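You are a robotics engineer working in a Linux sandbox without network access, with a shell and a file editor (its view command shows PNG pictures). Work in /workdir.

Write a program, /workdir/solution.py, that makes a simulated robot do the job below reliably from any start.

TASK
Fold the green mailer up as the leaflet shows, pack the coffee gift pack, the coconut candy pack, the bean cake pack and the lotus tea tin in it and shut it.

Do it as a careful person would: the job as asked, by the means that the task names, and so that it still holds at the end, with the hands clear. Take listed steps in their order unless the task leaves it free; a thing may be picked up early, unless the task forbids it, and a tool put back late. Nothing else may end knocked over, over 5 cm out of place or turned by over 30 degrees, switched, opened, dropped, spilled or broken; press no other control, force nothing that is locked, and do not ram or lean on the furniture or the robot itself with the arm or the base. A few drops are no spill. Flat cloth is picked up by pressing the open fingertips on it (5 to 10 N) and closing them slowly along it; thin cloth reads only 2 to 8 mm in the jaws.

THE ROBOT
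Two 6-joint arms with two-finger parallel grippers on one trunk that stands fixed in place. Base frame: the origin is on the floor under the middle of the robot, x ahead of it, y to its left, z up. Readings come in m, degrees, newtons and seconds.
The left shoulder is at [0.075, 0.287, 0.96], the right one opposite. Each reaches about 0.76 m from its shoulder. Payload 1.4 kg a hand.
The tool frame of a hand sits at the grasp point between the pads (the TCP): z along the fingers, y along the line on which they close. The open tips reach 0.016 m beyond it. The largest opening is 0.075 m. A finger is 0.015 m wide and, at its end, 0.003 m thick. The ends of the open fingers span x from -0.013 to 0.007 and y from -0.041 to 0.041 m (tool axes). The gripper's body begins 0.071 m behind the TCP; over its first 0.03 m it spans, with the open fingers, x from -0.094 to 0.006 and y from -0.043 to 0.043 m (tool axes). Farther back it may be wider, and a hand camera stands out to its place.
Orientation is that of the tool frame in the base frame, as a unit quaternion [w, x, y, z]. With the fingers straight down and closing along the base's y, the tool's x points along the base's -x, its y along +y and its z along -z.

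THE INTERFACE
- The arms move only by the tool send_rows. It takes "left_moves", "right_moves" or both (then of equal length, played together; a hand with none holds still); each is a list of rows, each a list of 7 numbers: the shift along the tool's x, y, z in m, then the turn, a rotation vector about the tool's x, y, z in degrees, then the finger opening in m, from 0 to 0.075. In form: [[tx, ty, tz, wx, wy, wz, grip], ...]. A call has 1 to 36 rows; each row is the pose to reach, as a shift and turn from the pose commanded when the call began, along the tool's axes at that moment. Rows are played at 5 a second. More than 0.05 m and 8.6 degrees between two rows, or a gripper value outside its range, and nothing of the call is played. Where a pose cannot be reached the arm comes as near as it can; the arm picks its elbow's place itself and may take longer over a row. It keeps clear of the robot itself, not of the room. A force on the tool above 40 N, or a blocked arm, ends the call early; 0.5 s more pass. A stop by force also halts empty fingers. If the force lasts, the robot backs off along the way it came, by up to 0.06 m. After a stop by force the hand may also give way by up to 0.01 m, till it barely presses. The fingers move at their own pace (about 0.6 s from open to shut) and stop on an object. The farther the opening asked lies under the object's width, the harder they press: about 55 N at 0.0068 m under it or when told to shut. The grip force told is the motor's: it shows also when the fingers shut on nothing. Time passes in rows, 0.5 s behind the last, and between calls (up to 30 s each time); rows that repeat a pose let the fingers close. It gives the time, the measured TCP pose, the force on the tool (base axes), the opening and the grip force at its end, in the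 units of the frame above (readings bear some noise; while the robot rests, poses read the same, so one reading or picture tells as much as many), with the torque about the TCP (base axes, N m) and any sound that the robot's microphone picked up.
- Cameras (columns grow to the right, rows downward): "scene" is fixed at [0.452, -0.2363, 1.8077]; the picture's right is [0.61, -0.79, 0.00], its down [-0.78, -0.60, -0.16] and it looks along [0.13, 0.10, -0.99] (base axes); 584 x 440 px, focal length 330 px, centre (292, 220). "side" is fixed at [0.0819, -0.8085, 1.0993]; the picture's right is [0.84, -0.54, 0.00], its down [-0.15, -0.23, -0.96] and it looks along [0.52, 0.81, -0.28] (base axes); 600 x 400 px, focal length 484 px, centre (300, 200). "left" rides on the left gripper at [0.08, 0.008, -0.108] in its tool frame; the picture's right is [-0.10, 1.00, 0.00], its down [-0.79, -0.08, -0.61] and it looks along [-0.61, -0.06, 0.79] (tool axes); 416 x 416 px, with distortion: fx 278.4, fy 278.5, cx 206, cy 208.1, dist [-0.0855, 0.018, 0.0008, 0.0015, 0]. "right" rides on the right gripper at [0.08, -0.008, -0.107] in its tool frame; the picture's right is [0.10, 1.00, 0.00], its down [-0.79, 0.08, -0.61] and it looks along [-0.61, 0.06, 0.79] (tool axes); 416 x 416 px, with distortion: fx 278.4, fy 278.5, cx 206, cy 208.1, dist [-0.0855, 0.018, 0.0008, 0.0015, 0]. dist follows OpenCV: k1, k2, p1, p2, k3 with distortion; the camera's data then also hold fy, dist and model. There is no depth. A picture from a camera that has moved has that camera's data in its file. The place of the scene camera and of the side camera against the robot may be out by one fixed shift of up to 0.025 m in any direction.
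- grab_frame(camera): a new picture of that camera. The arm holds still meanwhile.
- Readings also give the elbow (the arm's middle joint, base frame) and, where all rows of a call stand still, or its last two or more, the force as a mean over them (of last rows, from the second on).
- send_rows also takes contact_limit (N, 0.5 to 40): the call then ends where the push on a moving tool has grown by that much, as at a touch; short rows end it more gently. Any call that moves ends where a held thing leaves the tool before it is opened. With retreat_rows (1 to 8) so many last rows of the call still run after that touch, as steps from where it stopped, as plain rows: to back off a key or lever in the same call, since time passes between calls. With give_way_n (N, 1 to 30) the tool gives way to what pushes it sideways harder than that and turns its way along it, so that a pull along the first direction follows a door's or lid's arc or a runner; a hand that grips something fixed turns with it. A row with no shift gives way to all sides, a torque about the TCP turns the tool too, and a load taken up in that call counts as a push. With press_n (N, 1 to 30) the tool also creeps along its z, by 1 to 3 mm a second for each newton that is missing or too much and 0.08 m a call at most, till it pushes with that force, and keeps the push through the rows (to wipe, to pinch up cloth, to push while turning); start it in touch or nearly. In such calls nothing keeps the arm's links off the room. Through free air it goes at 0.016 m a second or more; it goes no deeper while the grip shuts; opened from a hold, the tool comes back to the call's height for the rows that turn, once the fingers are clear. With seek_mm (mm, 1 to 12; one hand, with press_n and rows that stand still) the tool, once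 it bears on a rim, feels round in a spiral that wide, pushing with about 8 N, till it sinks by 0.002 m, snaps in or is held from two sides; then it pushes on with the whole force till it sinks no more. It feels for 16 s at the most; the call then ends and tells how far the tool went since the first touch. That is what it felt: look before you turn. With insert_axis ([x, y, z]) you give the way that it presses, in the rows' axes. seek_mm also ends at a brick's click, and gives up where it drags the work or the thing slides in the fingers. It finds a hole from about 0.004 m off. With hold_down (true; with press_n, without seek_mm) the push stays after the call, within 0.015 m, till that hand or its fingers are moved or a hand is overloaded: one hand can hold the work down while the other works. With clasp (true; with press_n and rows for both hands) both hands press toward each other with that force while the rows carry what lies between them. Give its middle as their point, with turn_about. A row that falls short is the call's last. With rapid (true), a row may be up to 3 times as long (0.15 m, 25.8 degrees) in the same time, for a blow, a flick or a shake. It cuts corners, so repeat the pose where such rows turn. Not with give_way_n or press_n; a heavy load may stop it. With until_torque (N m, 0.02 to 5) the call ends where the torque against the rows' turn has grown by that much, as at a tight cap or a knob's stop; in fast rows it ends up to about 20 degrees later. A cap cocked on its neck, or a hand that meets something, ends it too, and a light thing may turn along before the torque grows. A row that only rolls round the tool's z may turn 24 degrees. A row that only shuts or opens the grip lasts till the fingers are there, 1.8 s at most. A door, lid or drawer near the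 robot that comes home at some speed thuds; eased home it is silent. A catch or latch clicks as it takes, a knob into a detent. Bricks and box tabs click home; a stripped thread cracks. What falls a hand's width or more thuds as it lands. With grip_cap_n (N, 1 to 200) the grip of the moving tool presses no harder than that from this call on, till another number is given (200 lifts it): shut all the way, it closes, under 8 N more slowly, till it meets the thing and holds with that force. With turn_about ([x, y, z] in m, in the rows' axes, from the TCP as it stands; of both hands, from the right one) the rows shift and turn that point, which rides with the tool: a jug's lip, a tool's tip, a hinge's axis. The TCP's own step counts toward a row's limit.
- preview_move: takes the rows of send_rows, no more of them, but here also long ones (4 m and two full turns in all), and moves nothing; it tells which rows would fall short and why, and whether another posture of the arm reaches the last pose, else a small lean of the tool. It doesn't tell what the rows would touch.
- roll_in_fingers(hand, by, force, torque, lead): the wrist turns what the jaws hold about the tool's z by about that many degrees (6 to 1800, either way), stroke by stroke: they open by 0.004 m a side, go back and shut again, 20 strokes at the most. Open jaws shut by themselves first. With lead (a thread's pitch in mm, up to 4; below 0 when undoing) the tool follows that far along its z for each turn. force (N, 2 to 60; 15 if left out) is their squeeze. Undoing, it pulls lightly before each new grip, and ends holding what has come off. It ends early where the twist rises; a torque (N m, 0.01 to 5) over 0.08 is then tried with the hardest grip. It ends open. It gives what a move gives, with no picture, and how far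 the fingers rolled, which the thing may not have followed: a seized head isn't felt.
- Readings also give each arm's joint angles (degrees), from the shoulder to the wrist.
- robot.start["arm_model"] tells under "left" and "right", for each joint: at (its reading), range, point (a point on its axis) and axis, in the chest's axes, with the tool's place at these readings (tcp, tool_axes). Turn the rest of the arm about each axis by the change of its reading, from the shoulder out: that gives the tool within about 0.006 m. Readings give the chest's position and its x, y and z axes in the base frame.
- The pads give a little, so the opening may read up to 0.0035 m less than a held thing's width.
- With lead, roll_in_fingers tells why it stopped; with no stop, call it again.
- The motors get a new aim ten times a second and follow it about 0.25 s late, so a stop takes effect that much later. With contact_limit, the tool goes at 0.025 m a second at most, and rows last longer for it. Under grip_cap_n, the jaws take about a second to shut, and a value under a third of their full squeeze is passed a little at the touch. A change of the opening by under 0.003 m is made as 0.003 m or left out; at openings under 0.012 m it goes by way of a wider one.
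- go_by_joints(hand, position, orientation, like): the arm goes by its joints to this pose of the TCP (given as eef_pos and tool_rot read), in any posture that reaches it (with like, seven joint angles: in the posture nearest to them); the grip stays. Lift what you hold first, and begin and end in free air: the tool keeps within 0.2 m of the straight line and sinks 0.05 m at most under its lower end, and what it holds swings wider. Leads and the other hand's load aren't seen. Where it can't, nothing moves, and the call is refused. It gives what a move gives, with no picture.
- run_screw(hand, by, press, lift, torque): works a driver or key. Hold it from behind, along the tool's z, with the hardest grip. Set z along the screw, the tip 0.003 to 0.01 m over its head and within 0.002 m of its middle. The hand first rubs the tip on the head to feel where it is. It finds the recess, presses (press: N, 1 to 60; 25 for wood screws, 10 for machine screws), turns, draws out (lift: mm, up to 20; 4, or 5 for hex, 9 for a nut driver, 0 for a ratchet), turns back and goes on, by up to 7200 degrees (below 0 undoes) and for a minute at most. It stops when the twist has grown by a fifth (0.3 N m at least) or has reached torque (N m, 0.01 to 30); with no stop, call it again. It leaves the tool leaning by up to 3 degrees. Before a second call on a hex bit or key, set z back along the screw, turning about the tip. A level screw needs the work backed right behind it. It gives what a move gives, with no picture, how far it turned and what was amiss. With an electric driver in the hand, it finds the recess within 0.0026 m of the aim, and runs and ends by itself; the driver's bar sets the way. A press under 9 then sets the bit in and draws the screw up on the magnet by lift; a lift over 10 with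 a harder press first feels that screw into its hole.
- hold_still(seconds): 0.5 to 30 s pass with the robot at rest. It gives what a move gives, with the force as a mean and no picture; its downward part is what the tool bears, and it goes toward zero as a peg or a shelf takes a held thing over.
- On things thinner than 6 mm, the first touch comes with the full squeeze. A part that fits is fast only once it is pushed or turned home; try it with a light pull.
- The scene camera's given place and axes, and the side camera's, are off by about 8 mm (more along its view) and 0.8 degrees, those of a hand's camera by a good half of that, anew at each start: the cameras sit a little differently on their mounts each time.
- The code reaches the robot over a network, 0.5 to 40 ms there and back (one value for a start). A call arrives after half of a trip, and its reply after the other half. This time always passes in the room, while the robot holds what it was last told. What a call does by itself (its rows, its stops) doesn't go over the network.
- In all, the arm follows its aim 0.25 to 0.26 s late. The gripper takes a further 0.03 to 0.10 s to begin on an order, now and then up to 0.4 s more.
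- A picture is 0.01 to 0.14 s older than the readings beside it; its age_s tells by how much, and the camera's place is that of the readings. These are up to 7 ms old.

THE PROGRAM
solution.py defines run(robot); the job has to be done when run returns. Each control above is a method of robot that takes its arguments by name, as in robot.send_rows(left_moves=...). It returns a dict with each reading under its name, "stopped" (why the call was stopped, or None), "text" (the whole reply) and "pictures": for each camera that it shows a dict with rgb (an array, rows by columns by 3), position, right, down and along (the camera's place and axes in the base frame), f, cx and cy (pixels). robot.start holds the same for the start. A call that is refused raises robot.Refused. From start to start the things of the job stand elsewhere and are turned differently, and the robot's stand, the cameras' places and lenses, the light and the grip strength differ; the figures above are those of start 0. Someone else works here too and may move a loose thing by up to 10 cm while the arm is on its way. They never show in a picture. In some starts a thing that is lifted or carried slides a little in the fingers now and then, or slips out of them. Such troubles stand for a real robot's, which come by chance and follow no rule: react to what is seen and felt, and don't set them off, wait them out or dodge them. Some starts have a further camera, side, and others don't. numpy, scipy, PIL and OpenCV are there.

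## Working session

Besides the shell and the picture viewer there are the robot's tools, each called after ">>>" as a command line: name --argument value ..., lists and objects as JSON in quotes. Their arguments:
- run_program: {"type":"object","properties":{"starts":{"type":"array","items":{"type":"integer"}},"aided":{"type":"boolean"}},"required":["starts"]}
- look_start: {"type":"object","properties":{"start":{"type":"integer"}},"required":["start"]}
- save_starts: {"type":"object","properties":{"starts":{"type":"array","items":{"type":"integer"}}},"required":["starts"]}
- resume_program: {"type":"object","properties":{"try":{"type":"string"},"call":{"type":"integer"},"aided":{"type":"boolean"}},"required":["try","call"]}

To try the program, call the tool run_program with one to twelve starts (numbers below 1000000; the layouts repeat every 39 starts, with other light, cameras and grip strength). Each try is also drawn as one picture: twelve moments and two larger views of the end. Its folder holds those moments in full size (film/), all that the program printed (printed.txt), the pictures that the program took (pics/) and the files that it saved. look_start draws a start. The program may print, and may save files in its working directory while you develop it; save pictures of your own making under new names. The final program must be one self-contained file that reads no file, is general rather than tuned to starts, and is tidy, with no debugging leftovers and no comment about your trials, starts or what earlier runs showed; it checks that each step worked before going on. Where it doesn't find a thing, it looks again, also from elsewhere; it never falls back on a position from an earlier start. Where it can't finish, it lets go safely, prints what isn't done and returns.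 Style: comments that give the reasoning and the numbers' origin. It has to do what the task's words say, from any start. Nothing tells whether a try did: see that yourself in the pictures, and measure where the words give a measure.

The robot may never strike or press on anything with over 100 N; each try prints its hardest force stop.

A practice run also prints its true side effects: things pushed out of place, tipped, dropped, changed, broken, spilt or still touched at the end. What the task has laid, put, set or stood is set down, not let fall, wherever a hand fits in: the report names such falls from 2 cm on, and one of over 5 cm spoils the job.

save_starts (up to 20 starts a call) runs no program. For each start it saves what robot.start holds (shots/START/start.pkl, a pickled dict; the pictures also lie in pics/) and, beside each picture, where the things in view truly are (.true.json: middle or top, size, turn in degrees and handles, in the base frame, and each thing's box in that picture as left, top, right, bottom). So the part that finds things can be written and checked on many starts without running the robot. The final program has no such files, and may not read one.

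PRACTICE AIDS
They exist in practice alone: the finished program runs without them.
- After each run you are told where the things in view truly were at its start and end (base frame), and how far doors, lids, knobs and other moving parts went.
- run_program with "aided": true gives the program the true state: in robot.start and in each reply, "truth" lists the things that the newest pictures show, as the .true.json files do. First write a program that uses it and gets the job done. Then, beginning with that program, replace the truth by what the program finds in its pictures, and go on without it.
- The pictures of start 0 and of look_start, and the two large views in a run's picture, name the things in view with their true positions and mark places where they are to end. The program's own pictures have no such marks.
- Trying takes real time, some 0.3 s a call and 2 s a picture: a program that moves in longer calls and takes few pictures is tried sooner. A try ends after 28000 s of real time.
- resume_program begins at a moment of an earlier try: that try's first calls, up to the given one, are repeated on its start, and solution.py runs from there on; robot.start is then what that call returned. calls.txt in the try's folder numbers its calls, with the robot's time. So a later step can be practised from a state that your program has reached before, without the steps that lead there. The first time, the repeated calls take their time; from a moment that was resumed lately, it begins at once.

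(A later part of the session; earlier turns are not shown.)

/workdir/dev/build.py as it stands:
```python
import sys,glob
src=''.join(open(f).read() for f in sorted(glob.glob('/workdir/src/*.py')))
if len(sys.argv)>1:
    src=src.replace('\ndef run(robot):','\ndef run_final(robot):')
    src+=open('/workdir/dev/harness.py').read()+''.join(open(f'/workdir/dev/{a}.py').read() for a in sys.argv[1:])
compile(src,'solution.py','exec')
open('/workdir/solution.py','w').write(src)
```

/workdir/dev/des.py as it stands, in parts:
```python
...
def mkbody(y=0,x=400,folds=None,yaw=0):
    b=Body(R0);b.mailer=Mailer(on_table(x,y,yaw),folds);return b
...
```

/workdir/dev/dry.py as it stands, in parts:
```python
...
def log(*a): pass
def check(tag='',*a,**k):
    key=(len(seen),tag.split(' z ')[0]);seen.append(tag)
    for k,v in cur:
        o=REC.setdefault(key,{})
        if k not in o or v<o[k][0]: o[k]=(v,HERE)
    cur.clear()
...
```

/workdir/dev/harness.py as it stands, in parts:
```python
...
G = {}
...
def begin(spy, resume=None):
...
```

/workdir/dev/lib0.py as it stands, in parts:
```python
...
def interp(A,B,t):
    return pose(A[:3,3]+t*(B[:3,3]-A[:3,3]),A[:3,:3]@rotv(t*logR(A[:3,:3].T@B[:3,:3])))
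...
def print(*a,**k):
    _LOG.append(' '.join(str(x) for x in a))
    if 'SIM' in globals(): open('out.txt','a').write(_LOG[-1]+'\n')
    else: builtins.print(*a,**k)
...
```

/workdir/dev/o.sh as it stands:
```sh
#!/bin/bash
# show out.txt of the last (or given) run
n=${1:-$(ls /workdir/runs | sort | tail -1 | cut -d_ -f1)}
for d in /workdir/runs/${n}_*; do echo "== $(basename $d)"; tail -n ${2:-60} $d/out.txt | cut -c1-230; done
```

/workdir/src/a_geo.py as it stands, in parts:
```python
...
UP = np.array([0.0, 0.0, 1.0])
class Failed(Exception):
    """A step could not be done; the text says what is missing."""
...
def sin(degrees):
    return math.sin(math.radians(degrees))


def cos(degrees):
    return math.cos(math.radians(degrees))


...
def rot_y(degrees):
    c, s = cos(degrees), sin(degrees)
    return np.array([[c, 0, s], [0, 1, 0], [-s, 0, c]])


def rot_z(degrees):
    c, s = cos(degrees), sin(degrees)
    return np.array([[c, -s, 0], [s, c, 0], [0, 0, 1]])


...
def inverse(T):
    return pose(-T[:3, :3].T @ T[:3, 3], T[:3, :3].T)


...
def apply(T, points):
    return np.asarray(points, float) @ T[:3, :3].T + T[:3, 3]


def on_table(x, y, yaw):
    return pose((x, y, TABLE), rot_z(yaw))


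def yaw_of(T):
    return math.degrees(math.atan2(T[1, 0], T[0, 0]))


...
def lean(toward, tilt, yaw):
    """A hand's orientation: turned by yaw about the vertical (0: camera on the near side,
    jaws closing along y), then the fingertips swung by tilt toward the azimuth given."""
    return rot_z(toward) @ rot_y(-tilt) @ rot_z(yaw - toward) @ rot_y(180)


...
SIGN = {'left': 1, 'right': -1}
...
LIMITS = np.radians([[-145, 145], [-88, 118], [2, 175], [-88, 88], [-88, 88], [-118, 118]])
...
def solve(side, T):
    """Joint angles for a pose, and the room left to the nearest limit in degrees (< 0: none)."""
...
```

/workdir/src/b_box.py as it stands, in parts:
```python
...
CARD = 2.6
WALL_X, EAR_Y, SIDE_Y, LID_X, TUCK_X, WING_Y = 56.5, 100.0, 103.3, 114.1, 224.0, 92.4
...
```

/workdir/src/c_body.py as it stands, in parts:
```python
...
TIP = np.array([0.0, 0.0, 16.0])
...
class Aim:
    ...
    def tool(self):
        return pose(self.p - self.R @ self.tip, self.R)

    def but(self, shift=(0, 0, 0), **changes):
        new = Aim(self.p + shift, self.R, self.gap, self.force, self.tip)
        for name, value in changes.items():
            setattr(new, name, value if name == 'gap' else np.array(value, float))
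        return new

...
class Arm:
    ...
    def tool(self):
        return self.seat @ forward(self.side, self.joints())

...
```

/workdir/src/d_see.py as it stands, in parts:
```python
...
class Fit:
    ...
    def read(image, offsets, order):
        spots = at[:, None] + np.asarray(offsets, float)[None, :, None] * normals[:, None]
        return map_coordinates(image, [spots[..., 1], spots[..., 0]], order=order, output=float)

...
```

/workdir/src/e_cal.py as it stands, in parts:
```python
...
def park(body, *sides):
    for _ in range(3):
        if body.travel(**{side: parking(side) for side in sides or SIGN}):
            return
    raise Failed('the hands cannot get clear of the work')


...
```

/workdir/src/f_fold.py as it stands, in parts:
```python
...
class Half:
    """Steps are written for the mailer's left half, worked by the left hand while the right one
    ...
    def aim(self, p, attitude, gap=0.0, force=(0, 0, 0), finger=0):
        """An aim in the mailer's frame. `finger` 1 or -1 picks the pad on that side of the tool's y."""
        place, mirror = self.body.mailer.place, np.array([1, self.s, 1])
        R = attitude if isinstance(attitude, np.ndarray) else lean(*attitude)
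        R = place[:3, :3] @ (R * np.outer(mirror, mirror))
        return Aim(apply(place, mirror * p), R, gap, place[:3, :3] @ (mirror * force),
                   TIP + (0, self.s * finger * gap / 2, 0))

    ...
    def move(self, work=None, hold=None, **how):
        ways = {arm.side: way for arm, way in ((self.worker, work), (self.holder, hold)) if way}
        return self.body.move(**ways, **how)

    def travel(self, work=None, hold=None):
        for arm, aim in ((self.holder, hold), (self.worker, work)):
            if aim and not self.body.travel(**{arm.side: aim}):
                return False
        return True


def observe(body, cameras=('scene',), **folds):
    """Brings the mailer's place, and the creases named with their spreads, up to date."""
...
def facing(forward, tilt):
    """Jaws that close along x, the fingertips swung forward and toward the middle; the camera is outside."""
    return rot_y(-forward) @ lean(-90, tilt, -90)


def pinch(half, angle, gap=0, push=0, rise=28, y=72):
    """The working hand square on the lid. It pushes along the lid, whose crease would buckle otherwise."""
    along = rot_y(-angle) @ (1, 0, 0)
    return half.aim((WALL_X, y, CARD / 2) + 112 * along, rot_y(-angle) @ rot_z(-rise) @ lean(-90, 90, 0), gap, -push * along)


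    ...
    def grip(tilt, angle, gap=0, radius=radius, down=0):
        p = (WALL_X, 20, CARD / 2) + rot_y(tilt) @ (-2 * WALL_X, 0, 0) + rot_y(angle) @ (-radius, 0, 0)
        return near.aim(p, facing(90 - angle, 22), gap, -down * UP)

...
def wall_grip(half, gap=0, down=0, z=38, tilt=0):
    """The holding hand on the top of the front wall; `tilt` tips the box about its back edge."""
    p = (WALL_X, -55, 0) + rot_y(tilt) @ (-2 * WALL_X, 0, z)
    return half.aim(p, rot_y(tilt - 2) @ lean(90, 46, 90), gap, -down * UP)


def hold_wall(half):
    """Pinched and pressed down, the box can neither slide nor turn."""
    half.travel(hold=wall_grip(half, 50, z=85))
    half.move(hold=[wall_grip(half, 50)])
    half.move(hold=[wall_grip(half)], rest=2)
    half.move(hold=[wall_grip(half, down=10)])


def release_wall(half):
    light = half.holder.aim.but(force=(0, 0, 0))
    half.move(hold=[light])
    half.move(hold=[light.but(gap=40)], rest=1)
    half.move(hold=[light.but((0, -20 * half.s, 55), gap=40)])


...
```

```bash
cd /workdir && dev/o.sh "" 60
```

```text
== 066_start17
171  282s tipped | l[113  72 100] r[ -19 -239    8] | lw=4 lbe=84 tf=-1 back=74 lfe=87 box(400 -153 14 y0 t13) | est(396 -152 y0.3)
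173  284s under | l[113  76  99] r[ -15 -214   22] | lw=4 ri=4 rt=4 lbe=84 ro=6 tf=-1 back=72 rfe=88 rbe=87 box(401 -147 12 y0 t12) | est(396 -152 y0.3)
177  291s right up | l[ 59  75 114] r[ -19 -108  107] | lw=4 ri=6 rt=7 lid=1 lbe=84 rfe=88 ro=81 rbe=89 tf=-1 box(402 -148 0 y0 t0) | est(396 -152 y0.3)
179  296s right over | l[ 59  75 114] r[-16 -76  30] | rfe=90 lw=4 ri=55 ro=89 rt=98 rbe=89 lid=1 lbe=84 front=86 box(401 -148 0 y0 t0) | est(396 -152 y0.3)
183  302s rolled gap 10.4 | l[ 59  75 114] r[-20 -95  37] | rfe=90 lw=4 rt=70 ri=105 ro=90 rbe=90 lid=1 lbe=84 front=85 box(401 -148 0 y0 t0) | est(396 -152 y0.3)
   !! 186 heard click, click
187  307s down gap 18.3 | l[ 59  75 114] r[-22 -99  31] | rfe=90 lw=4 ri=100 ro=90 rt=80 rbe=90 lid=1 lbe=84 front=85 tf=-1 box(400 -148 0 y-1 t0) | est(396 -152 y0.3)
190  310s side | l[ 59  75 114] r[-21 -80  85] | lw=4 rt=80 rfe=90 ri=99 ro=90 lid=1 lbe=84 rbe=90 tf=-1 box(401 -148 0 y-1 t0) | est(396 -152 y0.3)
193  313s first side | l[ 63 165 111] r[-21 -80  85] | rt=80 rfe=90 lw=5 ri=99 ro=90 rbe=90 lbe=84 front=88 box(397 -154 0 y-1 t0) | est(396 -152 y0.3)
checkpoint first_side call 193
201  327s tipped | l[-20 239   8] r[-44 -56  65] | rfe=90 ri=99 rt=80 front=89 ro=90 rbe=90 back=90 box(400 -154 16 y-1 t15) | est(396 -152 y0.3)
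203  330s under | l[-16 212  21] r[-45 -58  64] | li=3 rfe=90 ri=99 rt=80 front=90 ro=90 lt=4 rbe=90 lo=6 lfe=87 box(400 -157 15 y-1 t13) | est(396 -152 y0.3)
207  336s left up | l[-20 109 106] r[-55 -57  37] | li=6 rfe=90 lt=7 ri=99 rt=80 front=90 ro=90 lw=5 lfe=89 lo=80 box(399 -158 2 y-2 t1) | est(396 -152 y0.3)
209  341s left over | l[-12  74  35] r[-55 -57  37] | lfe=89 lt=98 li=55 lo=89 rfe=90 lbe=89 ri=99 rt=80 front=88 ro=90 box(400 -159 1 y-2 t0) | est(396 -152 y0.3)
213  347s rolled gap 9.3 | l[-17  94  39] r[-55 -57  37] | lfe=90 lt=65 li=115 lo=90 rfe=90 lbe=90 ri=99 rt=80 front=88 ro=90 box(399 -158 1 y-2 t0) | est(396 -152 y0.3)
   !! 216 heard click, click
217  351s down gap 17.4 | l[-18  96  36] r[-55 -58  37] | lfe=90 lt=80 li=100 lo=90 rfe=90 lbe=90 ri=99 rt=80 front=88 ro=90 box(399 -158 0 y-1 t0) | est(396 -152 y0.3)
220  354s side | l[-19  80  86] r[-55 -58  37] | rfe=90 lt=81 ri=99 rt=80 front=89 lfe=90 ro=90 li=98 lo=90 lw=8 box(399 -158 1 y-1 t1) | est(396 -152 y0.3)
227  364s sides | | rt=80 ro=90 ri=99 tf=-1 front=89 lid=-1 back=89 box(397 -155 0 y-1 t0) | est(393 -154 y-0.5)
checkpoint sides call 227
end: calls 227 pics 18 clock 363.5 real 165
```

```bash
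cd /workdir
python3 - <<'E'
s=open('src/f_fold.py').read()
s=s.replace("def pinch(half, angle, gap=0, push=0, rise=28, y=72):","def pinch(half, angle, gap=0, push=0, rise=28, y=72, radius=112):").replace("(WALL_X, y, CARD / 2) + 112 * along","(WALL_X, y, CARD / 2) + radius * along")
open('src/f_fold.py','w').write(s)
open('src/h_lid.py','w').write('''

# ---------------------------------------------------------------- shutting

def fold_wing(half, radius):
    """Sweeps a wing forward and squeezes it flat on the lid; it springs back to about 90 degrees.
    The other hand steadies the lid, this far above the table."""
    other = Half(half.body, half.holder.side)

    def steady(gap, push=0, y=66):
        return pinch(other, 90, gap, push, 16, y, radius)

    def sweep(angle, out=0):
        """The finger nearer the robot follows the wing; the other one stays behind the lid."""
        along, normal = np.array([-sin(angle), cos(angle), 0]), np.array([-cos(angle), -sin(angle), 0])
        p = (WALL_X, WING_Y + out, 122) + 35 * along - 3.5 * normal
        gap = max(0, WALL_X + np.interp(angle, (20, 60, 130, 170), (0, 10, 10, 0)) - p[0])
        return half.aim(p, pinch(half, 90, rise=16).R_local, gap, 1.2 * normal * (0 < angle < 130), -1)
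''')
E
cat > /tmp/t.py <<'E'
exec(open('/workdir/dev/des.py').read())
print(rot_y(-90)@rot_z(-16)@lean(-90,90,0)*100)
for x,y,yaw in((380,-145,3),(396,-145,-3),(390,-70,3),(404,-70,-3),(392,0,3),(406,0,-3)):
    b=mkbody(y,x,{},yaw);H=Half(b,'left');N=Half(b,'right')
    print(x,y,[[[round(min(h.worker.solve(pinch(h,90,0,0,rise=r,radius=R,y=yy))[2] for yy in (55,170))) for r in (16,28,40)] for R in (122,190)] for h in (H,N)])
E
rm src/h_lid.py; python3 /tmp/t.py; cat dev/ld.py; sed -n 75,100p src/a_geo.py
```

```text
[[  0. 100.   0.]
 [ 28.   0. -96.]
 [-96.   0. -28.]]
380 -145 [[[23, 33, 44], [23, 33, 44]], [[-33, -16, -2], [-33, -16, -3]]]
396 -145 [[[18, 29, 41], [18, 29, 41]], [[-28, -9, 4], [-28, -9, 3]]]
390 -70 [[[15, 28, 40], [15, 28, 40]], [[-20, 0, 13], [-19, 0, 10]]]
404 -70 [[[14, 26, 38], [14, 26, 34]], [[-11, 9, 20], [-10, 9, 18]]]
392 0 [[[14, 26, 37], [14, 26, 34]], [[3, 19, 28], [3, 19, 23]]]
406 0 [[[4, 20, 28], [4, 18, 22]], [[14, 26, 36], [14, 26, 32]]]
import glob,pickle,sys,os
exec(''.join(open(f).read() for f in sorted(glob.glob('/workdir/src/*.py'))))
np.set_printoptions(precision=2,suppress=True,linewidth=170)
def apply(T, points):
    return np.asarray(points, float) @ T[:3, :3].T + T[:3, 3]


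def on_table(x, y, yaw):
    return pose((x, y, TABLE), rot_z(yaw))


def yaw_of(T):
    return math.degrees(math.atan2(T[1, 0], T[0, 0]))


def unit(v):
    v = np.asarray(v, float)
    return v / (np.linalg.norm(v, axis=-1, keepdims=True) + 1e-12)


def from_quaternion(q):
    w, x, y, z = unit(q)
    return np.array([[1 - 2 * (y * y + z * z), 2 * (x * y - w * z), 2 * (x * z + w * y)],
                     [2 * (x * y + w * z), 1 - 2 * (x * x + z * z), 2 * (y * z - w * x)],
                     [2 * (x * z - w * y), 2 * (y * z + w * x), 1 - 2 * (x * x + y * y)]])


def to_quaternion(R):
    vector = turn_vector(R)
```

```bash
cd /workdir && cat > src/h_lid.py <<'E'


# ---------------------------------------------------------------- shutting

HINGE = np.array([WALL_X, 0, LID_X - WALL_X + CARD / 2])
LID, TUCK = TUCK_X - LID_X, 51.3
# Here both hands reach the lid from their sides.
SHUTTING_PLACE = on_table(385, 0, 0)


def bring_to_middle(body):
    """The hand on the side it has to go to draws the box along by its front wall."""
    for _ in range(3):
        off = inverse(SHUTTING_PLACE) @ body.mailer.place
        if np.abs(off[:2, 3]).max() < 14 and abs(yaw_of(off)) < 5:
            return
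        half = Half(body, 'left' if off[1, 3] > 0 else 'right')
        hold_wall(half, 0)
        body.mailer.place = SHUTTING_PLACE
        half.move(hold=[wall_grip(half)], step=12, swing=3, rest=1)
        release_wall(half)
        park(body, half.holder.side)
        observe(body, lid=4)
        check('middle')
    raise Failed('the box does not slide to where it can be shut')


def sideways(angle, rise=22):
    """Jaws round a panel that leans this far toward the robot, with the hand beside the box."""
    return rot_y(-90 - angle) @ rot_z(-rise) @ lean(-90, 90, 0)


def tuck_grip(half, angle=0, gap=0, force=(0, 0, 0), y=68, lid=0):
    p = HINGE + (0, y, 0) + rot_y(-lid) @ (LID * UP + rot_y(-angle) @ (24 * UP))
    return half.aim(p, sideways(lid + angle), gap, force)


def fold_wing(half):
    """Sweeps a wing forward and squeezes it onto the lid, which the other hand steadies by the tuck.
    It springs back to 90 degrees."""
    def sweep(angle, out=0, wider=0):
        """The finger nearer the robot follows the wing; the other one stays behind the lid."""
        along, normal = np.array([-sin(angle), cos(angle), 0]), np.array([-cos(angle), -sin(angle), 0])
        p = (WALL_X, WING_Y + out, 114) + 34 * along - (np.interp(angle, (0, 60), (4.5, 2)) + wider) * normal
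        gap = max(0, WALL_X + np.interp(angle, (20, 60, 130, 170), (0, 10, 10, 1)) - p[0])
        return half.aim(p, sideways(0), gap, 1.3 * normal * (0 < angle < 130), 1)

    other = Half(half.body, half.holder.side)
    other.travel(tuck_grip(other, gap=50, y=125))
    other.move([tuck_grip(other, gap=50)])
    other.move([tuck_grip(other)], rest=2)
    other.move([tuck_grip(other, force=-6 * UP)])
    half.travel(sweep(-40, 40))
    half.move([sweep(-40)], step=15)
    check('at wing')
    half.move([sweep(a) for a in range(-30, 91, 10)], step=8)
    check('wing 90')
    half.move([sweep(a) for a in range(100, 171, 10)], step=8, rest=1)
    check('wing 170 gap %.1f' % half.worker.gap)
    half.move([sweep(a, wider=3) for a in (150, 130, 110, 90)] + [sweep(90, 50)], step=15)
    half.body.mailer.folds[half.side + ' wing'] = 90
    check('wing')
    return other


def let_tuck_go(half, angle=0):
    half.move([tuck_grip(half, angle)])
    half.move([tuck_grip(half, angle, 14)], rest=1)
    half.move([tuck_grip(half, angle, 14, y=125)])


def crease_tuck(half):
    """The hand that holds the tuck turns it down. The less it is bent, the better it will hold the lid."""
    def bent(angle):
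        torque = np.interp(angle, (0, 12, 100), (0, 130, 160))
        return tuck_grip(half, angle, 0, (torque / LID * 0, 0, -6))

    half.move([bent(a) for a in range(10, 51, 10)], step=8)
    check('tuck 50')
    half.move([bent(a) for a in range(60, 101, 10)], step=8, rest=1)
    check('tuck 100')
    half.move([bent(a) for a in range(90, 49, -10)], step=12)
    let_tuck_go(half, 50)
    half.body.mailer.folds['tuck'] = 50
    check('tuck')
E
python3 - <<'E'
s=open('/workdir/src/f_fold.py').read()
s=s.replace("def hold_wall(half):","def hold_wall(half, down=10):").replace("    half.move(hold=[wall_grip(half, down=10)])\n\n\ndef release","    half.move(hold=[wall_grip(half, down=down)])\n\n\ndef release")
open('/workdir/src/f_fold.py','w').write(s)
E
cat > /tmp/t.py <<'E'
exec(open('/workdir/dev/des.py').read())
b=mkbody(0,385,{},0);H=Half(b,'left');N=Half(b,'right')
for h in (H,N):
    a=h.aim((0,0,0),sideways(0),40,finger=1);print(apply(a.tool(),TIP)-a.p)
E
python3 /tmp/t.py
F="{'front':90,'back':90,**{s+' '+n:90 for s in SIGN for n in('front ear','back ear','outer','top','inner')}}"
X=385 python3 dev/dry.py "b.clicks=0;b.carrying=False
let_tuck_go(fold_wing(Half(b,'right')));crease_tuck(fold_wing(H))" "$F" "(-12,12)" 2>&1 | tail -40
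```

```text
[-20.   0.   0.]
[-20.   0.   0.]
(9, 'tuck 100') Hroom -33@377,-12
(10, 'tuck') Hroom -21@393,-12
```

```bash
cd /workdir && sed -i 's/1.3 \* normal \* (0 < angle < 130), 1)/1.3 * normal * (0 < angle < 130), -1)/' src/h_lid.py && grep -n "LIMITS" src/a_geo.py | head -3 && cat > /tmp/t.py <<'E'
exec(open('/workdir/dev/des.py').read())
print(np.degrees(LIMITS).T)
for X in (385,360):
  b=mkbody(0,X,{},0);H=Half(b,'left')
  for flip in (0,180):
   for rise in (-10,5,22,40):
    out=[]
    for a in (0,25,50,75,100):
        aim=tuck_grip(H,a);aim.R=H.aim((0,0,0),rot_y(-90-a)@rot_z(-rise)@lean(-90,90,0)@rot_z(flip)).R
        q,m,r=H.worker.solve(aim);out.append(round(r))
    print(X,flip,rise,out,np.degrees(q))
E
python3 /tmp/t.py
```

```text
120:LIMITS = np.radians([[-145, 145], [-88, 118], [2, 175], [-88, 88], [-88, 88], [-118, 118]])
159:    room = min((q - LIMITS[:, 0]).min(), (LIMITS[:, 1] - q).min(), 2 * (0.96 - c))
[[-145.  -88.    2.  -88.  -88. -118.]
 [ 145.  118.  175.   88.   88.  118.]]
385 0 -10 [-50, -67, -99, -72, 0] [  -8.   56.   96.   83.   87. -116.]
385 0 5 [7, 10, 12, -2, -20] [ -11.   53.  142. -108.   74.   96.]
385 0 22 [22, 28, 28, -1, -35] [ -18.   58.  149. -122.   50.   94.]
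385 0 40 [40, 50, 28, 2, -43] [ -31.   62.  152. -130.   19.   95.]
385 180 -10 [-51, -58, -68, -97, -9] [-8. 68. 64. 96. 88. 57.]
385 180 5 [-28, -12, 3, 10, -2] [ -7.  53. 122. -89.  78. -85.]
385 180 22 [9, 12, 17, 10, -17] [  -8.   53.  135. -105.   60.  -87.]
385 180 40 [13, 14, 17, 6, -31] [ -14.   56.  145. -119.   37.  -87.]
360 0 -10 [-53, -69, -86, -73, -7] [  -8.   50.  107.   70.   88. -125.]
360 0 5 [8, 11, 13, -8, -26] [ -12.   53.  147. -114.   73.   96.]
360 0 22 [23, 29, 23, -6, -41] [ -20.   60.  154. -129.   48.   94.]
360 0 40 [41, 46, 23, -3, -49] [ -34.   65.  156. -137.   16.   95.]
360 180 -10 [-54, -62, -71, -96, -1] [-9. 59. 80. 79. 88. 47.]
360 180 5 [-30, -13, 3, 5, -6] [ -8.  51. 129. -94.  77. -85.]
360 180 22 [8, 11, 16, 5, -23] [  -9.   53.  141. -110.   59.  -87.]
360 180 40 [12, 13, 17, 1, -37] [ -15.   57.  150. -125.   35.  -87.]
```

```bash
cd /workdir && python3 - <<'E'
s=open('src/h_lid.py').read()
a=s.index("def tuck_grip(")
s=s[:a]+'''def on_tuck(lid, tuck, radius, y, off=0.0):
    """A point of the tuck, `off` its middle plane toward the outside."""
    return HINGE + (0, y, 0) + rot_y(-lid) @ (LID * UP + rot_y(-tuck) @ (off, 0, radius))


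def crease_tuck(half):
    """Bends the tuck no farther than it needs to get in: its springing back is what holds the lid shut."""
    def behind(angle, push=0.0, out=0):
        return half.aim(on_tuck(0, angle, 36, 55 + out, 5), sideways(np.interp(angle, (0, 100), (0, 45))), 0,
                        rot_y(-angle) @ (-push, 0, 0))

    half.travel(behind(-30, out=70))
    half.move([behind(-30)])
    half.move([behind(a, np.interp(a, (0, 20), (0, 3))) for a in range(-20, 101, 10)], step=8, rest=1)
    check('tuck 100')
    half.move([behind(a) for a in (85, 65, 45, 25)] + [behind(25, out=70)], step=15)
    half.body.mailer.folds['tuck'] = 50
    check('tuck')


def fold_wing(half):
    """Sweeps a wing forward and squeezes it onto the lid; it springs back to 90 degrees."""
    def sweep(angle, out=0, wider=0):
        """The finger nearer the robot follows the wing; the other one stays behind the lid."""
        along, normal = np.array([-sin(angle), cos(angle), 0]), np.array([-cos(angle), -sin(angle), 0])
        p = (WALL_X, WING_Y + out, 112) + 34 * along - (np.interp(angle, (0, 60), (4.5, 2)) + wider) * normal
        gap = max(0, WALL_X + np.interp(angle, (20, 60, 130, 170), (0, 10, 10, 1)) - p[0])
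        return half.aim(p, sideways(0), gap, 1.3 * normal * (0 < angle < 130), -1)

    half.travel(sweep(-40, 40))
    half.move([sweep(-40)], step=15)
    check('at wing')
    half.move([sweep(a) for a in range(-30, 91, 10)], step=8)
    check('wing 90')
    half.move([sweep(a) for a in range(100, 171, 10)], step=8, rest=1)
    check('wing 170 gap %.1f' % half.worker.gap)
    half.move([sweep(a, wider=3) for a in (150, 130, 110, 90)] + [sweep(90, 50)], step=15)
    half.body.mailer.folds[half.side + ' wing'] = 90
    check('wing')


def seize(half, grip, out, down):
    """Takes a panel from the side and presses the box on the table by it."""
    away = half.body.mailer.place[:3, :3] @ (0, out * half.s, 0)
    half.travel(grip.but(away, gap=50))
    half.move([grip.but(gap=50)])
    half.move([grip], rest=2)
    half.move([grip.but(force=-down * UP)])
    return [grip, grip, grip.but(gap=24), grip.but(gap=24), grip.but(away, gap=24)]


def crease_lid(body):
    left, right = (Half(body, side) for side in SIGN)
    letting_go = seize(left, pinch(left, 90, rise=22), 95, 9)
    crease_tuck(right)
    fold_wing(right)
    left.move(letting_go)
    letting_go = seize(right, right.aim(on_tuck(0, 50, 22, 68), sideways(50)), 60, 5)
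    check('tuck held')
    fold_wing(left)
    right.move(letting_go)
'''
open('src/h_lid.py','w').write(s)
E
F="{'front':90,'back':90,**{s+' '+n:90 for s in SIGN for n in('front ear','back ear','outer','top','inner')}}"
X=385 python3 dev/dry.py "b.clicks=0;b.carrying=False
crease_lid(b)" "$F" "(-12,12)" 2>&1 | tail -40
cat > dev/x11.py <<'E'
def experiment(spy):
    b=begin(spy,'/workdir/runs/066_start17/state_sides.pkl')
    G.update(cams='scene',cp=('creased',),guard=40)
    b.mailer.folds.update(front=90,back=90,lid=0)
    bring_to_middle(b);crease_lid(b);park(b);observe(b,lid=4,tuck=8);check('creased','scene side');log(b.mailer.folds)
E
python3 dev/build.py x11; python3 - <<'E'
import pickle,numpy as np
L=pickle.load(open('/workdir/dev/layouts.pkl','rb'));print(L[17] if 17 in L else list(L.items())[0])
E
```

```text
{'green mailer': (363.0, -196.0, -57.0), 'coffee gift pack': (345.0, 175.0, -81.0), 'coconut candy pack': (327.0, -423.0, -106.0), 'bean cake pack': (475.0, 179.0, -120.0), 'lotus tea tin': (443.0, -467.0, 9.0)}
```

>>> resume_program --try "066_start17" --call 227 --aided true

```text
start 17: the program ran to its end; ended at 428 s after 36 calls; force stops 0; side effects: gift box lid is still touched; gift box flap is still touched; picture: runs/067_start17/film.png
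truly, at the start (base frame, m): green mailer middle [0.363, -0.196, 0.721], turned -57.0 degrees; coffee gift pack middle [0.345, 0.175, 0.731], turned -81.0 degrees; green mailer inside top [0.366, -0.194, 0.723], turned -57.0 degrees; coconut candy pack middle [0.327, -0.423, 0.729], turned -106.0 degrees; bean cake pack middle [0.475, 0.179, 0.729], turned -120.0 degrees; lotus tea tin middle [0.443, -0.467, 0.73], turned 9.0 degrees; green mailer left inner wall middle [0.255, -0.032, 0.721], turned to 0.0 degrees (shut 90.0, open 0.0); green mailer left wall top middle [0.272, -0.058, 0.721], turned to 0.0 degrees (shut 90.0, open 0.0); green mailer left outer wall middle [0.29, -0.086, 0.721], turned to -0.0 degrees (shut 90.0, open 0.0); green mailer left back ear middle [0.365, -0.046, 0.721], turned to 0.0 degrees (shut 90.0, open 0.0); green mailer right front ear middle [0.361, -0.347, 0.721], turned to -0.0 degrees (shut 90.0, open 0.0); green mailer front wall middle [0.292, -0.243, 0.721], turned to 0.0 degrees (shut 90.0, open 0.0); green mailer left front ear middle [0.224, -0.138, 0.721], turned to -0.0 degrees (shut 90.0, open 0.0); green mailer right outer wall middle [0.436, -0.307, 0.721], turned to -0.0 degrees (shut 90.0, open 0.0); green mailer left lid wing middle [0.443, -0.008, 0.721], turned to 0.0 degrees (shut 90.0, open 0.0); green mailer right wall top middle [0.453, -0.334, 0.721], turned to 0.0 degrees (shut 90.0, open 0.0)
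truly, at the end (base frame, m): green mailer middle [0.506, 0.01, 0.758], turned -89.0 degrees; coffee gift pack middle [0.345, 0.175, 0.731], turned -81.0 degrees; green mailer inside top [0.508, 0.009, 0.762], turned -89.0 degrees; coconut candy pack middle [0.327, -0.423, 0.729], turned -106.0 degrees; bean cake pack middle [0.475, 0.179, 0.729], turned -120.0 degrees; lotus tea tin middle [0.443, -0.467, 0.73], turned 9.0 degrees; green mailer right lid wing middle [0.467, -0.105, 0.863], turned to 19.6 degrees (shut 90.0, open 0.0); green mailer left lid wing middle [0.467, 0.12, 0.872], turned to 5.2 degrees (shut 90.0, open 0.0); green mailer left wall top middle [0.469, 0.108, 0.806], turned to 81.0 degrees (shut 90.0, open 0.0); green mailer left outer wall middle [0.487, 0.112, 0.783], turned to 89.6 degrees (shut 90.0, open 0.0); green mailer tuck flap middle [0.407, 0.004, 0.92], turned to -2.1 degrees (shut 90.0, open 0.0); green mailer left inner wall middle [0.486, 0.105, 0.784], turned to 98.2 degrees (shut 90.0, open 0.0); green mailer left front ear middle [0.462, 0.109, 0.763], turned to 89.5 degrees (shut 90.0, open 0.0); green mailer lid middle [0.47, 0.006, 0.871], turned to 13.5 degrees (shut 90.0, open 0.0); green mailer right wall top middle [0.472, -0.092, 0.802], turned to 80.5 degrees (shut 90.0, open 0.0); green mailer right inner wall middle [0.489, -0.088, 0.78], turned to 98.7 degrees (shut 90.0, open 0.0)
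truly, parts that move: green mailer left inner wall turns from 90 (shut) to 0 (open) degrees: 0 at the start, 0 to 114.9 on the way, 98.2 at the end; green mailer left wall top turns from 90 (shut) to 0 (open) degrees: 0 at the start, 0 to 98.3 on the way, 81 at the end; green mailer left outer wall turns from 90 (shut) to 0 (open) degrees: -0 at the start, -0 to 90.5 on the way, 89.6 at the end; green mailer left back ear turns from 90 (shut) to 0 (open) degrees: 0 at the start, 0 to 91.8 on the way, 89.5 at the end; green mailer right front ear turns from 90 (shut) to 0 (open) degrees: -0 at the start, -0 to 93.2 on the way, 89.5 at the end; green mailer front wall turns from 90 (shut) to 0 (open) degrees: 0 at the start, 0 to 90 on the way, 89.4 at the end; green mailer left front ear turns from 90 (shut) to 0 (open) degrees: -0 at the start, -0 to 92 on the way, 89.5 at the end; green mailer right outer wall turns from 90 (shut) to 0 (open) degrees: -0 at the start, -0 to 90.6 on the way, 89.6 at the end
```

```bash
cd /workdir && dev/o.sh "" 60
```

```text
== 067_start17
238  385s middle | | lw=8 rt=80 lt=81 ro=90 lo=90 ri=99 box(390 -8 0 y-1 t0) | est(387 -6 y-0.4)
246  405s tuck 100 | l[ 53  71 113] r[ 51 -56 216] | lw=5 tf=16 lt=81 lid=1 li=98 lo=90 back=90 front=89 rt=80 box(385 -6 1 y-3 t0) | est(387 -6 y-0.4)
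248  408s tuck | l[ 54  71 113] r[  46 -125  202] | lw=4 lt=81 lid=1 li=98 lo=90 tf=6 back=90 rt=80 front=89 box(386 -6 1 y-3 t0) | est(387 -6 y-0.4)
251  411s at wing | l[ 54  71 113] r[  82 -115  111] | lw=4 lt=81 lid=1 li=98 lo=90 rt=80 tf=6 back=90 ro=90 box(386 -6 1 y-2 t0) | est(387 -6 y-0.4)
253  414s wing 90 | l[ 53  71 113] r[  41 -107  110] | lw=5 rw=44 lt=81 rt=80 li=98 lo=90 ro=90 ri=99 tf=6 box(385 -6 1 y-3 t0) | est(387 -6 y-0.4)
255  416s wing 170 gap 9.6 | l[ 52  72 114] r[ 68 -71 110] | lw=5 rw=20 lt=81 rt=80 li=98 lo=90 ri=99 ro=90 tf=6 box(385 -4 1 y-3 t0) | est(387 -6 y-0.4)
257  419s wing | l[ 48  67 113] r[  26 -141  115] | lw=4 rw=24 lt=81 lid=-1 rt=80 li=98 lo=90 tf=6 ro=90 ri=99 box(378 -10 1 y-4 t0) | est(387 -6 y-0.4)
263  428s tuck held | l[ 55 167 112] r[ 39 -67 184] | rw=20 lw=5 lt=81 lo=90 tf=-2 lid=14 rt=80 ri=99 ro=90 back=91 box(506 10 37 y1 t38) | est(387 -6 y-0.4)
GUARD
end: calls 263 pics 9 clock 427.9 real 90
```

```bash
cd /workdir && python3 - <<'E'
s=open('src/h_lid.py').read()
a=s.index("def crease_tuck(")
s=s[:a]+'''def against(half, aims, **how):
    """The holding hand answers the working hand's sideways push, so the box stays where it is."""
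    grip = half.holder.aim
    return half.move(aims, [grip.but(force=(*-aim.force[:2], grip.force[2])) for aim in aims], **how)


# A crease yields at about 1.1 N mm for each mm of its length: 190 for the tuck, 110 for a wing.

def crease_tuck(half):
    """Bends the tuck no farther than it needs to get in: its springing back is what holds the lid shut.
    The hand turns later than the tuck, or the fingers would ride up on its rim."""
    def behind(angle, torque=0.0, out=0):
        return half.aim(on_tuck(0, angle, 40, 48 + out, 5), sideways(np.interp(angle, (20, 100), (-10, 45))), 0,
                        rot_y(-angle) @ (-torque / 36, 0, 0))

    half.travel(behind(-30, out=70))
    half.move([behind(-30)])
    for first, last in ((-20, 20), (30, 60), (70, 100)):
        against(half, [behind(a, np.interp(a, (0, 20, 100), (0, 160, 190))) for a in range(first, last + 1, 10)], step=8, swing=8, rest=1)
        check('tuck %d' % last)
    against(half, [behind(80, 110), behind(60, 30), behind(40), behind(20)], step=15, swing=15)
    half.move([behind(20, out=70)])
    half.body.mailer.folds['tuck'] = 50
    check('tuck')


def fold_wing(half):
    """Sweeps a wing forward and squeezes it onto the lid; it springs back to 90 degrees."""
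    def sweep(angle, torque=0.0, out=0, wider=0):
        """The finger nearer the robot follows the wing; the other one stays behind the lid."""
        along, normal = np.array([-sin(angle), cos(angle), 0]), np.array([-cos(angle), -sin(angle), 0])
        p = (WALL_X, WING_Y + out, 116) + 37 * along - (np.interp(angle, (0, 60), (4.5, 2)) + wider) * normal
        gap = max(0, WALL_X + np.interp(angle, (40, 70, 130, 170), (-24, 10, 6, 1)) - p[0])
        return half.aim(p, sideways(0), gap, torque / 37 * normal, -1)

    half.travel(sweep(-40, out=40))
    half.move([sweep(-40)], step=15)
    check('at wing')
    for first, last in ((-30, 40), (50, 90), (100, 130), (140, 170)):
        against(half, [sweep(a, np.interp(a, (0, 20, 130, 160), (0, 90, 110, 0))) for a in range(first, last + 1, 10)], step=8, rest=1)
        check('wing %d gap %.1f' % (last, half.worker.gap))
    half.move([sweep(a, wider=3) for a in (150, 130, 110, 90)] + [sweep(90, out=50)], step=15)
    half.body.mailer.folds[half.side + ' wing'] = 90
    check('wing')


'''+s[s.index("def seize("):]
open('src/h_lid.py','w').write(s)
E
cat > dev/x11.py <<'E'
def experiment(spy):
    b=begin(spy,'/workdir/runs/066_start17/state_sides.pkl')
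    G.update(cams='scene',cp=('middle','creased',),guard=25)
    b.mailer.folds.update(front=90,back=90,lid=0)
    bring_to_middle(b);crease_lid(b);park(b);observe(b,lid=4,tuck=8);check('creased','scene side');log(b.mailer.folds)
E
python3 dev/build.py x11
```

```text
(no output)
```

>>> resume_program --try "066_start17" --call 227 --aided true

```text
start 17: the program ran to its end; ended at 454 s after 63 calls; force stops 0; side effects: none; picture: runs/068_start17/film.png
truly, at the start (base frame, m): green mailer middle [0.363, -0.196, 0.721], turned -57.0 degrees; coffee gift pack middle [0.345, 0.175, 0.731], turned -81.0 degrees; green mailer inside top [0.366, -0.194, 0.723], turned -57.0 degrees; coconut candy pack middle [0.327, -0.423, 0.729], turned -106.0 degrees; bean cake pack middle [0.475, 0.179, 0.729], turned -120.0 degrees; lotus tea tin middle [0.443, -0.467, 0.73], turned 9.0 degrees; green mailer left inner wall middle [0.255, -0.032, 0.721], turned to 0.0 degrees (shut 90.0, open 0.0); green mailer left wall top middle [0.272, -0.058, 0.721], turned to 0.0 degrees (shut 90.0, open 0.0); green mailer left outer wall middle [0.29, -0.086, 0.721], turned to -0.0 degrees (shut 90.0, open 0.0); green mailer left back ear middle [0.365, -0.046, 0.721], turned to 0.0 degrees (shut 90.0, open 0.0); green mailer right front ear middle [0.361, -0.347, 0.721], turned to -0.0 degrees (shut 90.0, open 0.0); green mailer front wall middle [0.292, -0.243, 0.721], turned to 0.0 degrees (shut 90.0, open 0.0); green mailer left front ear middle [0.224, -0.138, 0.721], turned to -0.0 degrees (shut 90.0, open 0.0); green mailer right outer wall middle [0.436, -0.307, 0.721], turned to -0.0 degrees (shut 90.0, open 0.0); green mailer left lid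 wing middle [0.443, -0.008, 0.721], turned to 0.0 degrees (shut 90.0, open 0.0); green mailer right wall top middle [0.453, -0.334, 0.721], turned to 0.0 degrees (shut 90.0, open 0.0)
truly, at the end (base frame, m): green mailer middle [0.399, -0.009, 0.721], turned -91.0 degrees; coffee gift pack middle [0.345, 0.175, 0.731], turned -81.0 degrees; green mailer inside top [0.403, -0.009, 0.723], turned -91.0 degrees; coconut candy pack middle [0.327, -0.423, 0.729], turned -106.0 degrees; bean cake pack middle [0.475, 0.179, 0.729], turned -120.0 degrees; lotus tea tin middle [0.443, -0.467, 0.73], turned 9.0 degrees; table chilli sauce bottle middle [0.27, -0.85, 0.821], turned -160.0 degrees; green mailer right lid wing middle [0.43, -0.101, 0.834], turned to 91.3 degrees (shut 90.0, open 0.0); green mailer right wall top middle [0.398, -0.109, 0.78], turned to 80.5 degrees (shut 90.0, open 0.0); green mailer left lid wing middle [0.432, 0.083, 0.834], turned to 89.9 degrees (shut 90.0, open 0.0); green mailer left wall top middle [0.4, 0.091, 0.78], turned to 81.0 degrees (shut 90.0, open 0.0); green mailer right outer wall middle [0.398, -0.113, 0.751], turned to 89.6 degrees (shut 90.0, open 0.0)
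truly, parts that move: green mailer left inner wall turns from 90 (shut) to 0 (open) degrees: 0 at the start, 0 to 98.2 on the way, 98.2 at the end; green mailer left wall top turns from 90 (shut) to 0 (open) degrees: 0 at the start, 0 to 81 on the way, 81 at the end; green mailer left outer wall turns from 90 (shut) to 0 (open) degrees: -0 at the start, -0 to 89.6 on the way, 89.6 at the end; green mailer left back ear turns from 90 (shut) to 0 (open) degrees: 0 at the start, 0 to 0 on the way, 0 at the end; green mailer right front ear turns from 90 (shut) to 0 (open) degrees: -0 at the start, -0 to -0 on the way, -0 at the end; green mailer front wall turns from 90 (shut) to 0 (open) degrees: 0 at the start, 0 to 89.4 on the way, 89.4 at the end; green mailer left front ear turns from 90 (shut) to 0 (open) degrees: -0 at the start, -0 to -0 on the way, -0 at the end; green mailer right outer wall turns from 90 (shut) to 0 (open) degrees: -0 at the start, -0 to 89.6 on the way, 89.6 at the end
```

```bash
cd /workdir && dev/o.sh "" 60
```

```text
== 068_start17
238  385s middle | | lw=8 rt=80 lt=81 ro=90 lo=90 ri=99 box(391 -8 0 y-1 t0) | est(388 -6 y-0.2)
checkpoint middle call 238
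246  403s tuck 20 | l[ 59  71 115] r[ 47 -48 206] | lw=5 tf=11 lt=81 lid=4 li=98 lo=90 back=90 rt=80 front=89 box(393 -6 1 y-3 t0) | est(388 -6 y-0.2)
248  405s tuck 60 | l[ 59  72 115] r[ 27 -47 201] | lw=5 tf=42 lt=81 lid=4 li=98 lo=90 back=90 rt=80 front=89 box(393 -6 1 y-3 t0) | est(388 -6 y-0.2)
250  408s tuck 100 | l[ 59  70 115] r[ 23 -46 181] | lw=5 tf=79 lt=81 lid=3 li=98 lo=90 back=90 rt=80 ri=99 box(393 -6 1 y-3 t0) | est(388 -6 y-0.2)
253  411s tuck | l[ 59  71 115] r[  47 -119  207] | lw=4 lt=81 lid=2 li=98 lo=90 tf=39 back=90 rt=80 front=89 box(394 -7 0 y-2 t0) | est(388 -6 y-0.2)
256  414s at wing | l[ 59  71 115] r[  84 -118  116] | lw=4 lt=81 lid=2 li=98 lo=90 rt=80 tf=39 back=90 ro=90 box(394 -7 0 y-2 t0) | est(388 -6 y-0.2)
258  416s wing 40 gap 0.0 | l[ 59  71 115] r[  37 -122  116] | lw=5 rw=38 lt=81 rt=80 lid=2 li=98 lo=90 ro=90 ri=99 tf=39 box(393 -7 0 y-3 t0) | est(388 -6 y-0.2)
260  418s wing 90 gap 43.8 | l[ 59  70 114] r[ 17 -92 117] | rw=98 lw=4 rt=80 lt=81 lid=1 ri=99 ro=90 li=98 lo=90 tf=39 box(394 -8 0 y-2 t0) | est(388 -6 y-0.2)
262  420s wing 130 gap 36.0 | l[ 59  70 114] r[ 32 -69 119] | rw=139 lw=4 lt=81 rt=80 lid=1 li=98 lo=90 tf=39 ri=99 ro=90 box(394 -8 0 y-2 t0) | est(388 -6 y-0.2)
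264  422s wing 170 gap 9.0 | l[ 60  72 115] r[ 53 -61 118] | rw=170 lw=4 lt=81 rt=80 tf=32 li=98 lo=90 ri=99 ro=90 box(395 -8 1 y-1 t0) | est(388 -6 y-0.2)
266  424s wing | l[ 60  72 115] r[  20 -145  115] | lw=4 rw=91 lt=81 rt=80 li=98 lo=90 ro=90 ri=99 tf=32 box(395 -8 1 y-1 t0) | est(388 -6 y-0.2)
272  433s tuck held | l[ 57 168 113] r[ 41 -67 182] | rw=91 lw=5 tf=45 lid=4 lt=81 rt=80 lo=90 li=98 ri=99 ro=90 box(398 -9 1 y0 t0) | est(388 -6 y-0.2)
275  435s at wing | l[ 84 118 115] r[ 41 -68 182] | lw=5 rw=91 tf=45 lt=81 lid=4 lo=90 li=98 rt=80 ri=99 ro=90 box(398 -9 0 y0 t0) | est(388 -6 y-0.2)
277  438s wing 40 gap 0.0 | l[ 33 122 115] r[ 40 -67 182] | lw=39 rw=91 lt=81 tf=45 lo=90 li=98 lid=4 rt=80 ri=99 ro=90 box(397 -9 0 y0 t0) | est(388 -6 y-0.2)
279  439s wing 90 gap 43.8 | l[ 20  93 116] r[ 38 -66 182] | lw=90 rw=91 lt=81 tf=45 li=98 lo=90 lid=4 rt=80 back=91 ri=99 box(395 -8 1 y1 t0) | est(388 -6 y-0.2)
281  441s wing 130 gap 36.0 | l[ 32  71 117] r[ 38 -66 182] | lw=138 rw=91 lt=81 tf=45 lid=4 li=98 lo=90 back=91 rt=80 ri=99 box(395 -9 1 y1 t0) | est(388 -6 y-0.2)
283  443s wing 170 gap 9.6 | l[ 51  60 115] r[ 42 -69 183] | lw=168 rw=91 tf=48 lt=81 lid=2 li=98 lo=90 back=91 rt=80 ri=99 box(396 -10 1 y-1 t0) | est(388 -6 y-0.2)
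285  445s wing | l[ 20 144 116] r[ 42 -69 183] | rw=91 lw=90 tf=48 lt=81 lid=2 lo=90 li=98 rt=80 ri=99 ro=90 box(396 -11 1 y-1 t0) | est(388 -6 y-0.2)
290  454s creased | | rw=91 rt=80 lw=90 lt=81 ro=90 box(399 -9 0 y-1 t0) | est(395 -7 y0.5)
checkpoint creased call 290
{'floor': 0, 'front': 90, 'back': 90, 'lid': np.float64(1.9240380496683254), 'tuck': np.float64(46.27472841053543), 'left front ear': 88, 'left back ear': 88, 'left wing': 90, 'left outer': 90, 'left top': 90, 'left inner': 90, 'r
end: calls 290 pics 22 clock 453.9 real 169
```

```bash
cd /workdir && cat >> src/h_lid.py <<'E'


def shut_lid(half):
    """One finger bends the tuck under, the other one then meets the lid, and the corner so held is
    carried down until the tuck is behind the front wall."""
    def corner(lid, tuck, gap=None, force=(0, 0, 0), radius=33, off=0):
        front = on_tuck(lid, tuck, radius, 15, CARD / 2 + off)
        rear = on_tuck(lid, 0, -radius, 15, CARD / 2)
        forward = max(-20, lid + tuck / 2 - 90)
        return half.aim(front, facing(forward, 15), np.linalg.norm(front - rear) if gap is None else gap, force, -1)

    def bending(lid, tuck, torque):
        return corner(lid, tuck, 62, rot_y(-lid) @ (0, 0, -torque / 33))

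    tuck = half.body.mailer.folds['tuck']
    half.travel(corner(0, tuck, 62).but((0, 0, 35)))
    half.move([corner(0, tuck, 62).but((0, 0, 5)), corner(0, tuck, 62)], step=10)
    for lid, tuck, torque in ((8, 60, 70), (15, 78, 150), (20, 95, 190), (22, 110, 200)):
        half.move([bending(lid, tuck, torque)], step=5, rest=1)
        check('bend %d %d' % (lid, tuck))
    half.move([corner(22, 110, None, (0, 0, -5))], rest=2)
    check('caught %.1f' % half.worker.gap)
    for lid in (35, 50, 60, 68, 75):
        half.move([corner(lid, 110, None, (0, 0, -4))], step=7, swing=4, rest=1)
        check('carry %d' % lid)
E
F="{'front':90,'back':90,'tuck':46,**{s+' '+n:90 for s in SIGN for n in('front ear','back ear','outer','top','inner','wing')}}"
X=390 python3 dev/dry.py "b.clicks=0;b.carrying=False
shut_lid(H)" "$F" "(-12,12)" 2>&1 | tail -40
cat > dev/x12.py <<'E'
def experiment(spy):
    b=begin(spy,'/workdir/runs/068_start17/state_creased.pkl')
    G.update(cams='scene',cp=('carry 75',),guard=25)
    h=Half(b,'right');shut_lid(h)
    a=h.worker.aim
    h.move([a.but(force=(0,0,0))]);h.move([a.but(force=(0,0,0),gap=a.gap+10).but((-10,0,0))],rest=1);check('eased')
    h.move([h.worker.aim.but((-20,0,50))],rest=2);check('left')
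    p=h.aim((-40,0,62),facing(10,15),0)
    h.travel(p.but((0,0,90)));h.move([p.but((0,0,30))],step=8);check('near')
    h.move([p.but((0,0,8),force=(0,0,-3))],step=4,rest=1);check('p3')
    h.move([p.but(force=(0,0,-6))],step=4,rest=1);check('p6')
    h.move([p.but(force=(0,0,-12))],step=4,rest=1);check('p12')
    h.move([p,p.but((0,0,60))],step=8,rest=5);check('up');park(b);check('parked','scene side')
E
python3 dev/build.py x12
```

```text
(0, 'bend 8 60') Wroom -71@398,-12
(1, 'bend 15 78') Wroom -28@398,-12
(2, 'bend 20 95') Wroom -11@398,-12
(3, 'bend 22 110') Wroom 7@398,-12
```

>>> resume_program --try "068_start17" --call 290 --aided true

```text
start 17: the program ran to its end; ended at 454 s after 0 calls; force stops 0; side effects: none; picture: runs/069_start17/film.png
truly, at the start (base frame, m): green mailer middle [0.363, -0.196, 0.721], turned -57.0 degrees; coffee gift pack middle [0.345, 0.175, 0.731], turned -81.0 degrees; green mailer inside top [0.366, -0.194, 0.723], turned -57.0 degrees; coconut candy pack middle [0.327, -0.423, 0.729], turned -106.0 degrees; bean cake pack middle [0.475, 0.179, 0.729], turned -120.0 degrees; lotus tea tin middle [0.443, -0.467, 0.73], turned 9.0 degrees; green mailer left inner wall middle [0.255, -0.032, 0.721], turned to 0.0 degrees (shut 90.0, open 0.0); green mailer left wall top middle [0.272, -0.058, 0.721], turned to 0.0 degrees (shut 90.0, open 0.0); green mailer left outer wall middle [0.29, -0.086, 0.721], turned to -0.0 degrees (shut 90.0, open 0.0); green mailer left back ear middle [0.365, -0.046, 0.721], turned to 0.0 degrees (shut 90.0, open 0.0); green mailer right front ear middle [0.361, -0.347, 0.721], turned to -0.0 degrees (shut 90.0, open 0.0); green mailer front wall middle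 [0.292, -0.243, 0.721], turned to 0.0 degrees (shut 90.0, open 0.0); green mailer left front ear middle [0.224, -0.138, 0.721], turned to -0.0 degrees (shut 90.0, open 0.0); green mailer right outer wall middle [0.436, -0.307, 0.721], turned to -0.0 degrees (shut 90.0, open 0.0); green mailer left lid wing middle [0.443, -0.008, 0.721], turned to 0.0 degrees (shut 90.0, open 0.0); green mailer right wall top middle [0.453, -0.334, 0.721], turned to 0.0 degrees (shut 90.0, open 0.0)
truly, at the end (base frame, m): green mailer middle [0.399, -0.009, 0.721], turned -91.0 degrees; coffee gift pack middle [0.345, 0.175, 0.731], turned -81.0 degrees; green mailer inside top [0.403, -0.009, 0.723], turned -91.0 degrees; coconut candy pack middle [0.327, -0.423, 0.729], turned -106.0 degrees; bean cake pack middle [0.475, 0.179, 0.729], turned -120.0 degrees; lotus tea tin middle [0.443, -0.467, 0.73], turned 9.0 degrees; table chilli sauce bottle middle [0.27, -0.85, 0.821], turned -160.0 degrees; green mailer right lid wing middle [0.43, -0.101, 0.834], turned to 91.3 degrees (shut 90.0, open 0.0); green mailer right wall top middle [0.398, -0.109, 0.78], turned to 80.5 degrees (shut 90.0, open 0.0); green mailer left lid wing middle [0.432, 0.083, 0.834], turned to 89.9 degrees (shut 90.0, open 0.0); green mailer left wall top middle [0.4, 0.091, 0.78], turned to 81.0 degrees (shut 90.0, open 0.0); green mailer right outer wall middle [0.398, -0.113, 0.751], turned to 89.6 degrees (shut 90.0, open 0.0)
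truly, parts that move: green mailer left inner wall turns from 90 (shut) to 0 (open) degrees: 0 at the start, 0 to 98.2 on the way, 98.2 at the end; green mailer left wall top turns from 90 (shut) to 0 (open) degrees: 0 at the start, 0 to 81 on the way, 81 at the end; green mailer left outer wall turns from 90 (shut) to 0 (open) degrees: -0 at the start, -0 to 89.6 on the way, 89.6 at the end; green mailer left back ear turns from 90 (shut) to 0 (open) degrees: 0 at the start, 0 to 0 on the way, 0 at the end; green mailer right front ear turns from 90 (shut) to 0 (open) degrees: -0 at the start, -0 to -0 on the way, -0 at the end; green mailer front wall turns from 90 (shut) to 0 (open) degrees: 0 at the start, 0 to 89.4 on the way, 89.4 at the end; green mailer left front ear turns from 90 (shut) to 0 (open) degrees: -0 at the start, -0 to -0 on the way, -0 at the end; green mailer right outer wall turns from 90 (shut) to 0 (open) degrees: -0 at the start, -0 to 89.6 on the way, 89.6 at the end
```

```bash
cd /workdir && dev/o.sh "" 60
```

```text
== 069_start17
Traceback (most recent call last):
  File "solution.py", line 1407, in run
    try: experiment(spy)
         ~~~~~~~~~~^^^^^
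  File "solution.py", line 1455, in experiment
    h=Half(b,'right');shut_lid(h)
                      ~~~~~~~~^^^
  File "solution.py", line 1351, in shut_lid
    half.travel(corner(0, tuck, 62).but((0, 0, 35)))
    ~~~~~~~~~~~^^^^^^^^^^^^^^^^^^^^^^^^^^^^^^^^^^^^^
  File "solution.py", line 867, in travel
    if aim and not self.body.travel(**{arm.side: aim}):
                   ~~~~~~~~~~~~~~~~^^^^^^^^^^^^^^^^^^^
  File "solution.py", line 507, in travel
    raise Failed(f'the {side} hand cannot reach where it is needed')
<run_path>.Failed: the right hand cannot reach where it is needed

end: calls 290 pics 0 clock 454.0 real 0
```

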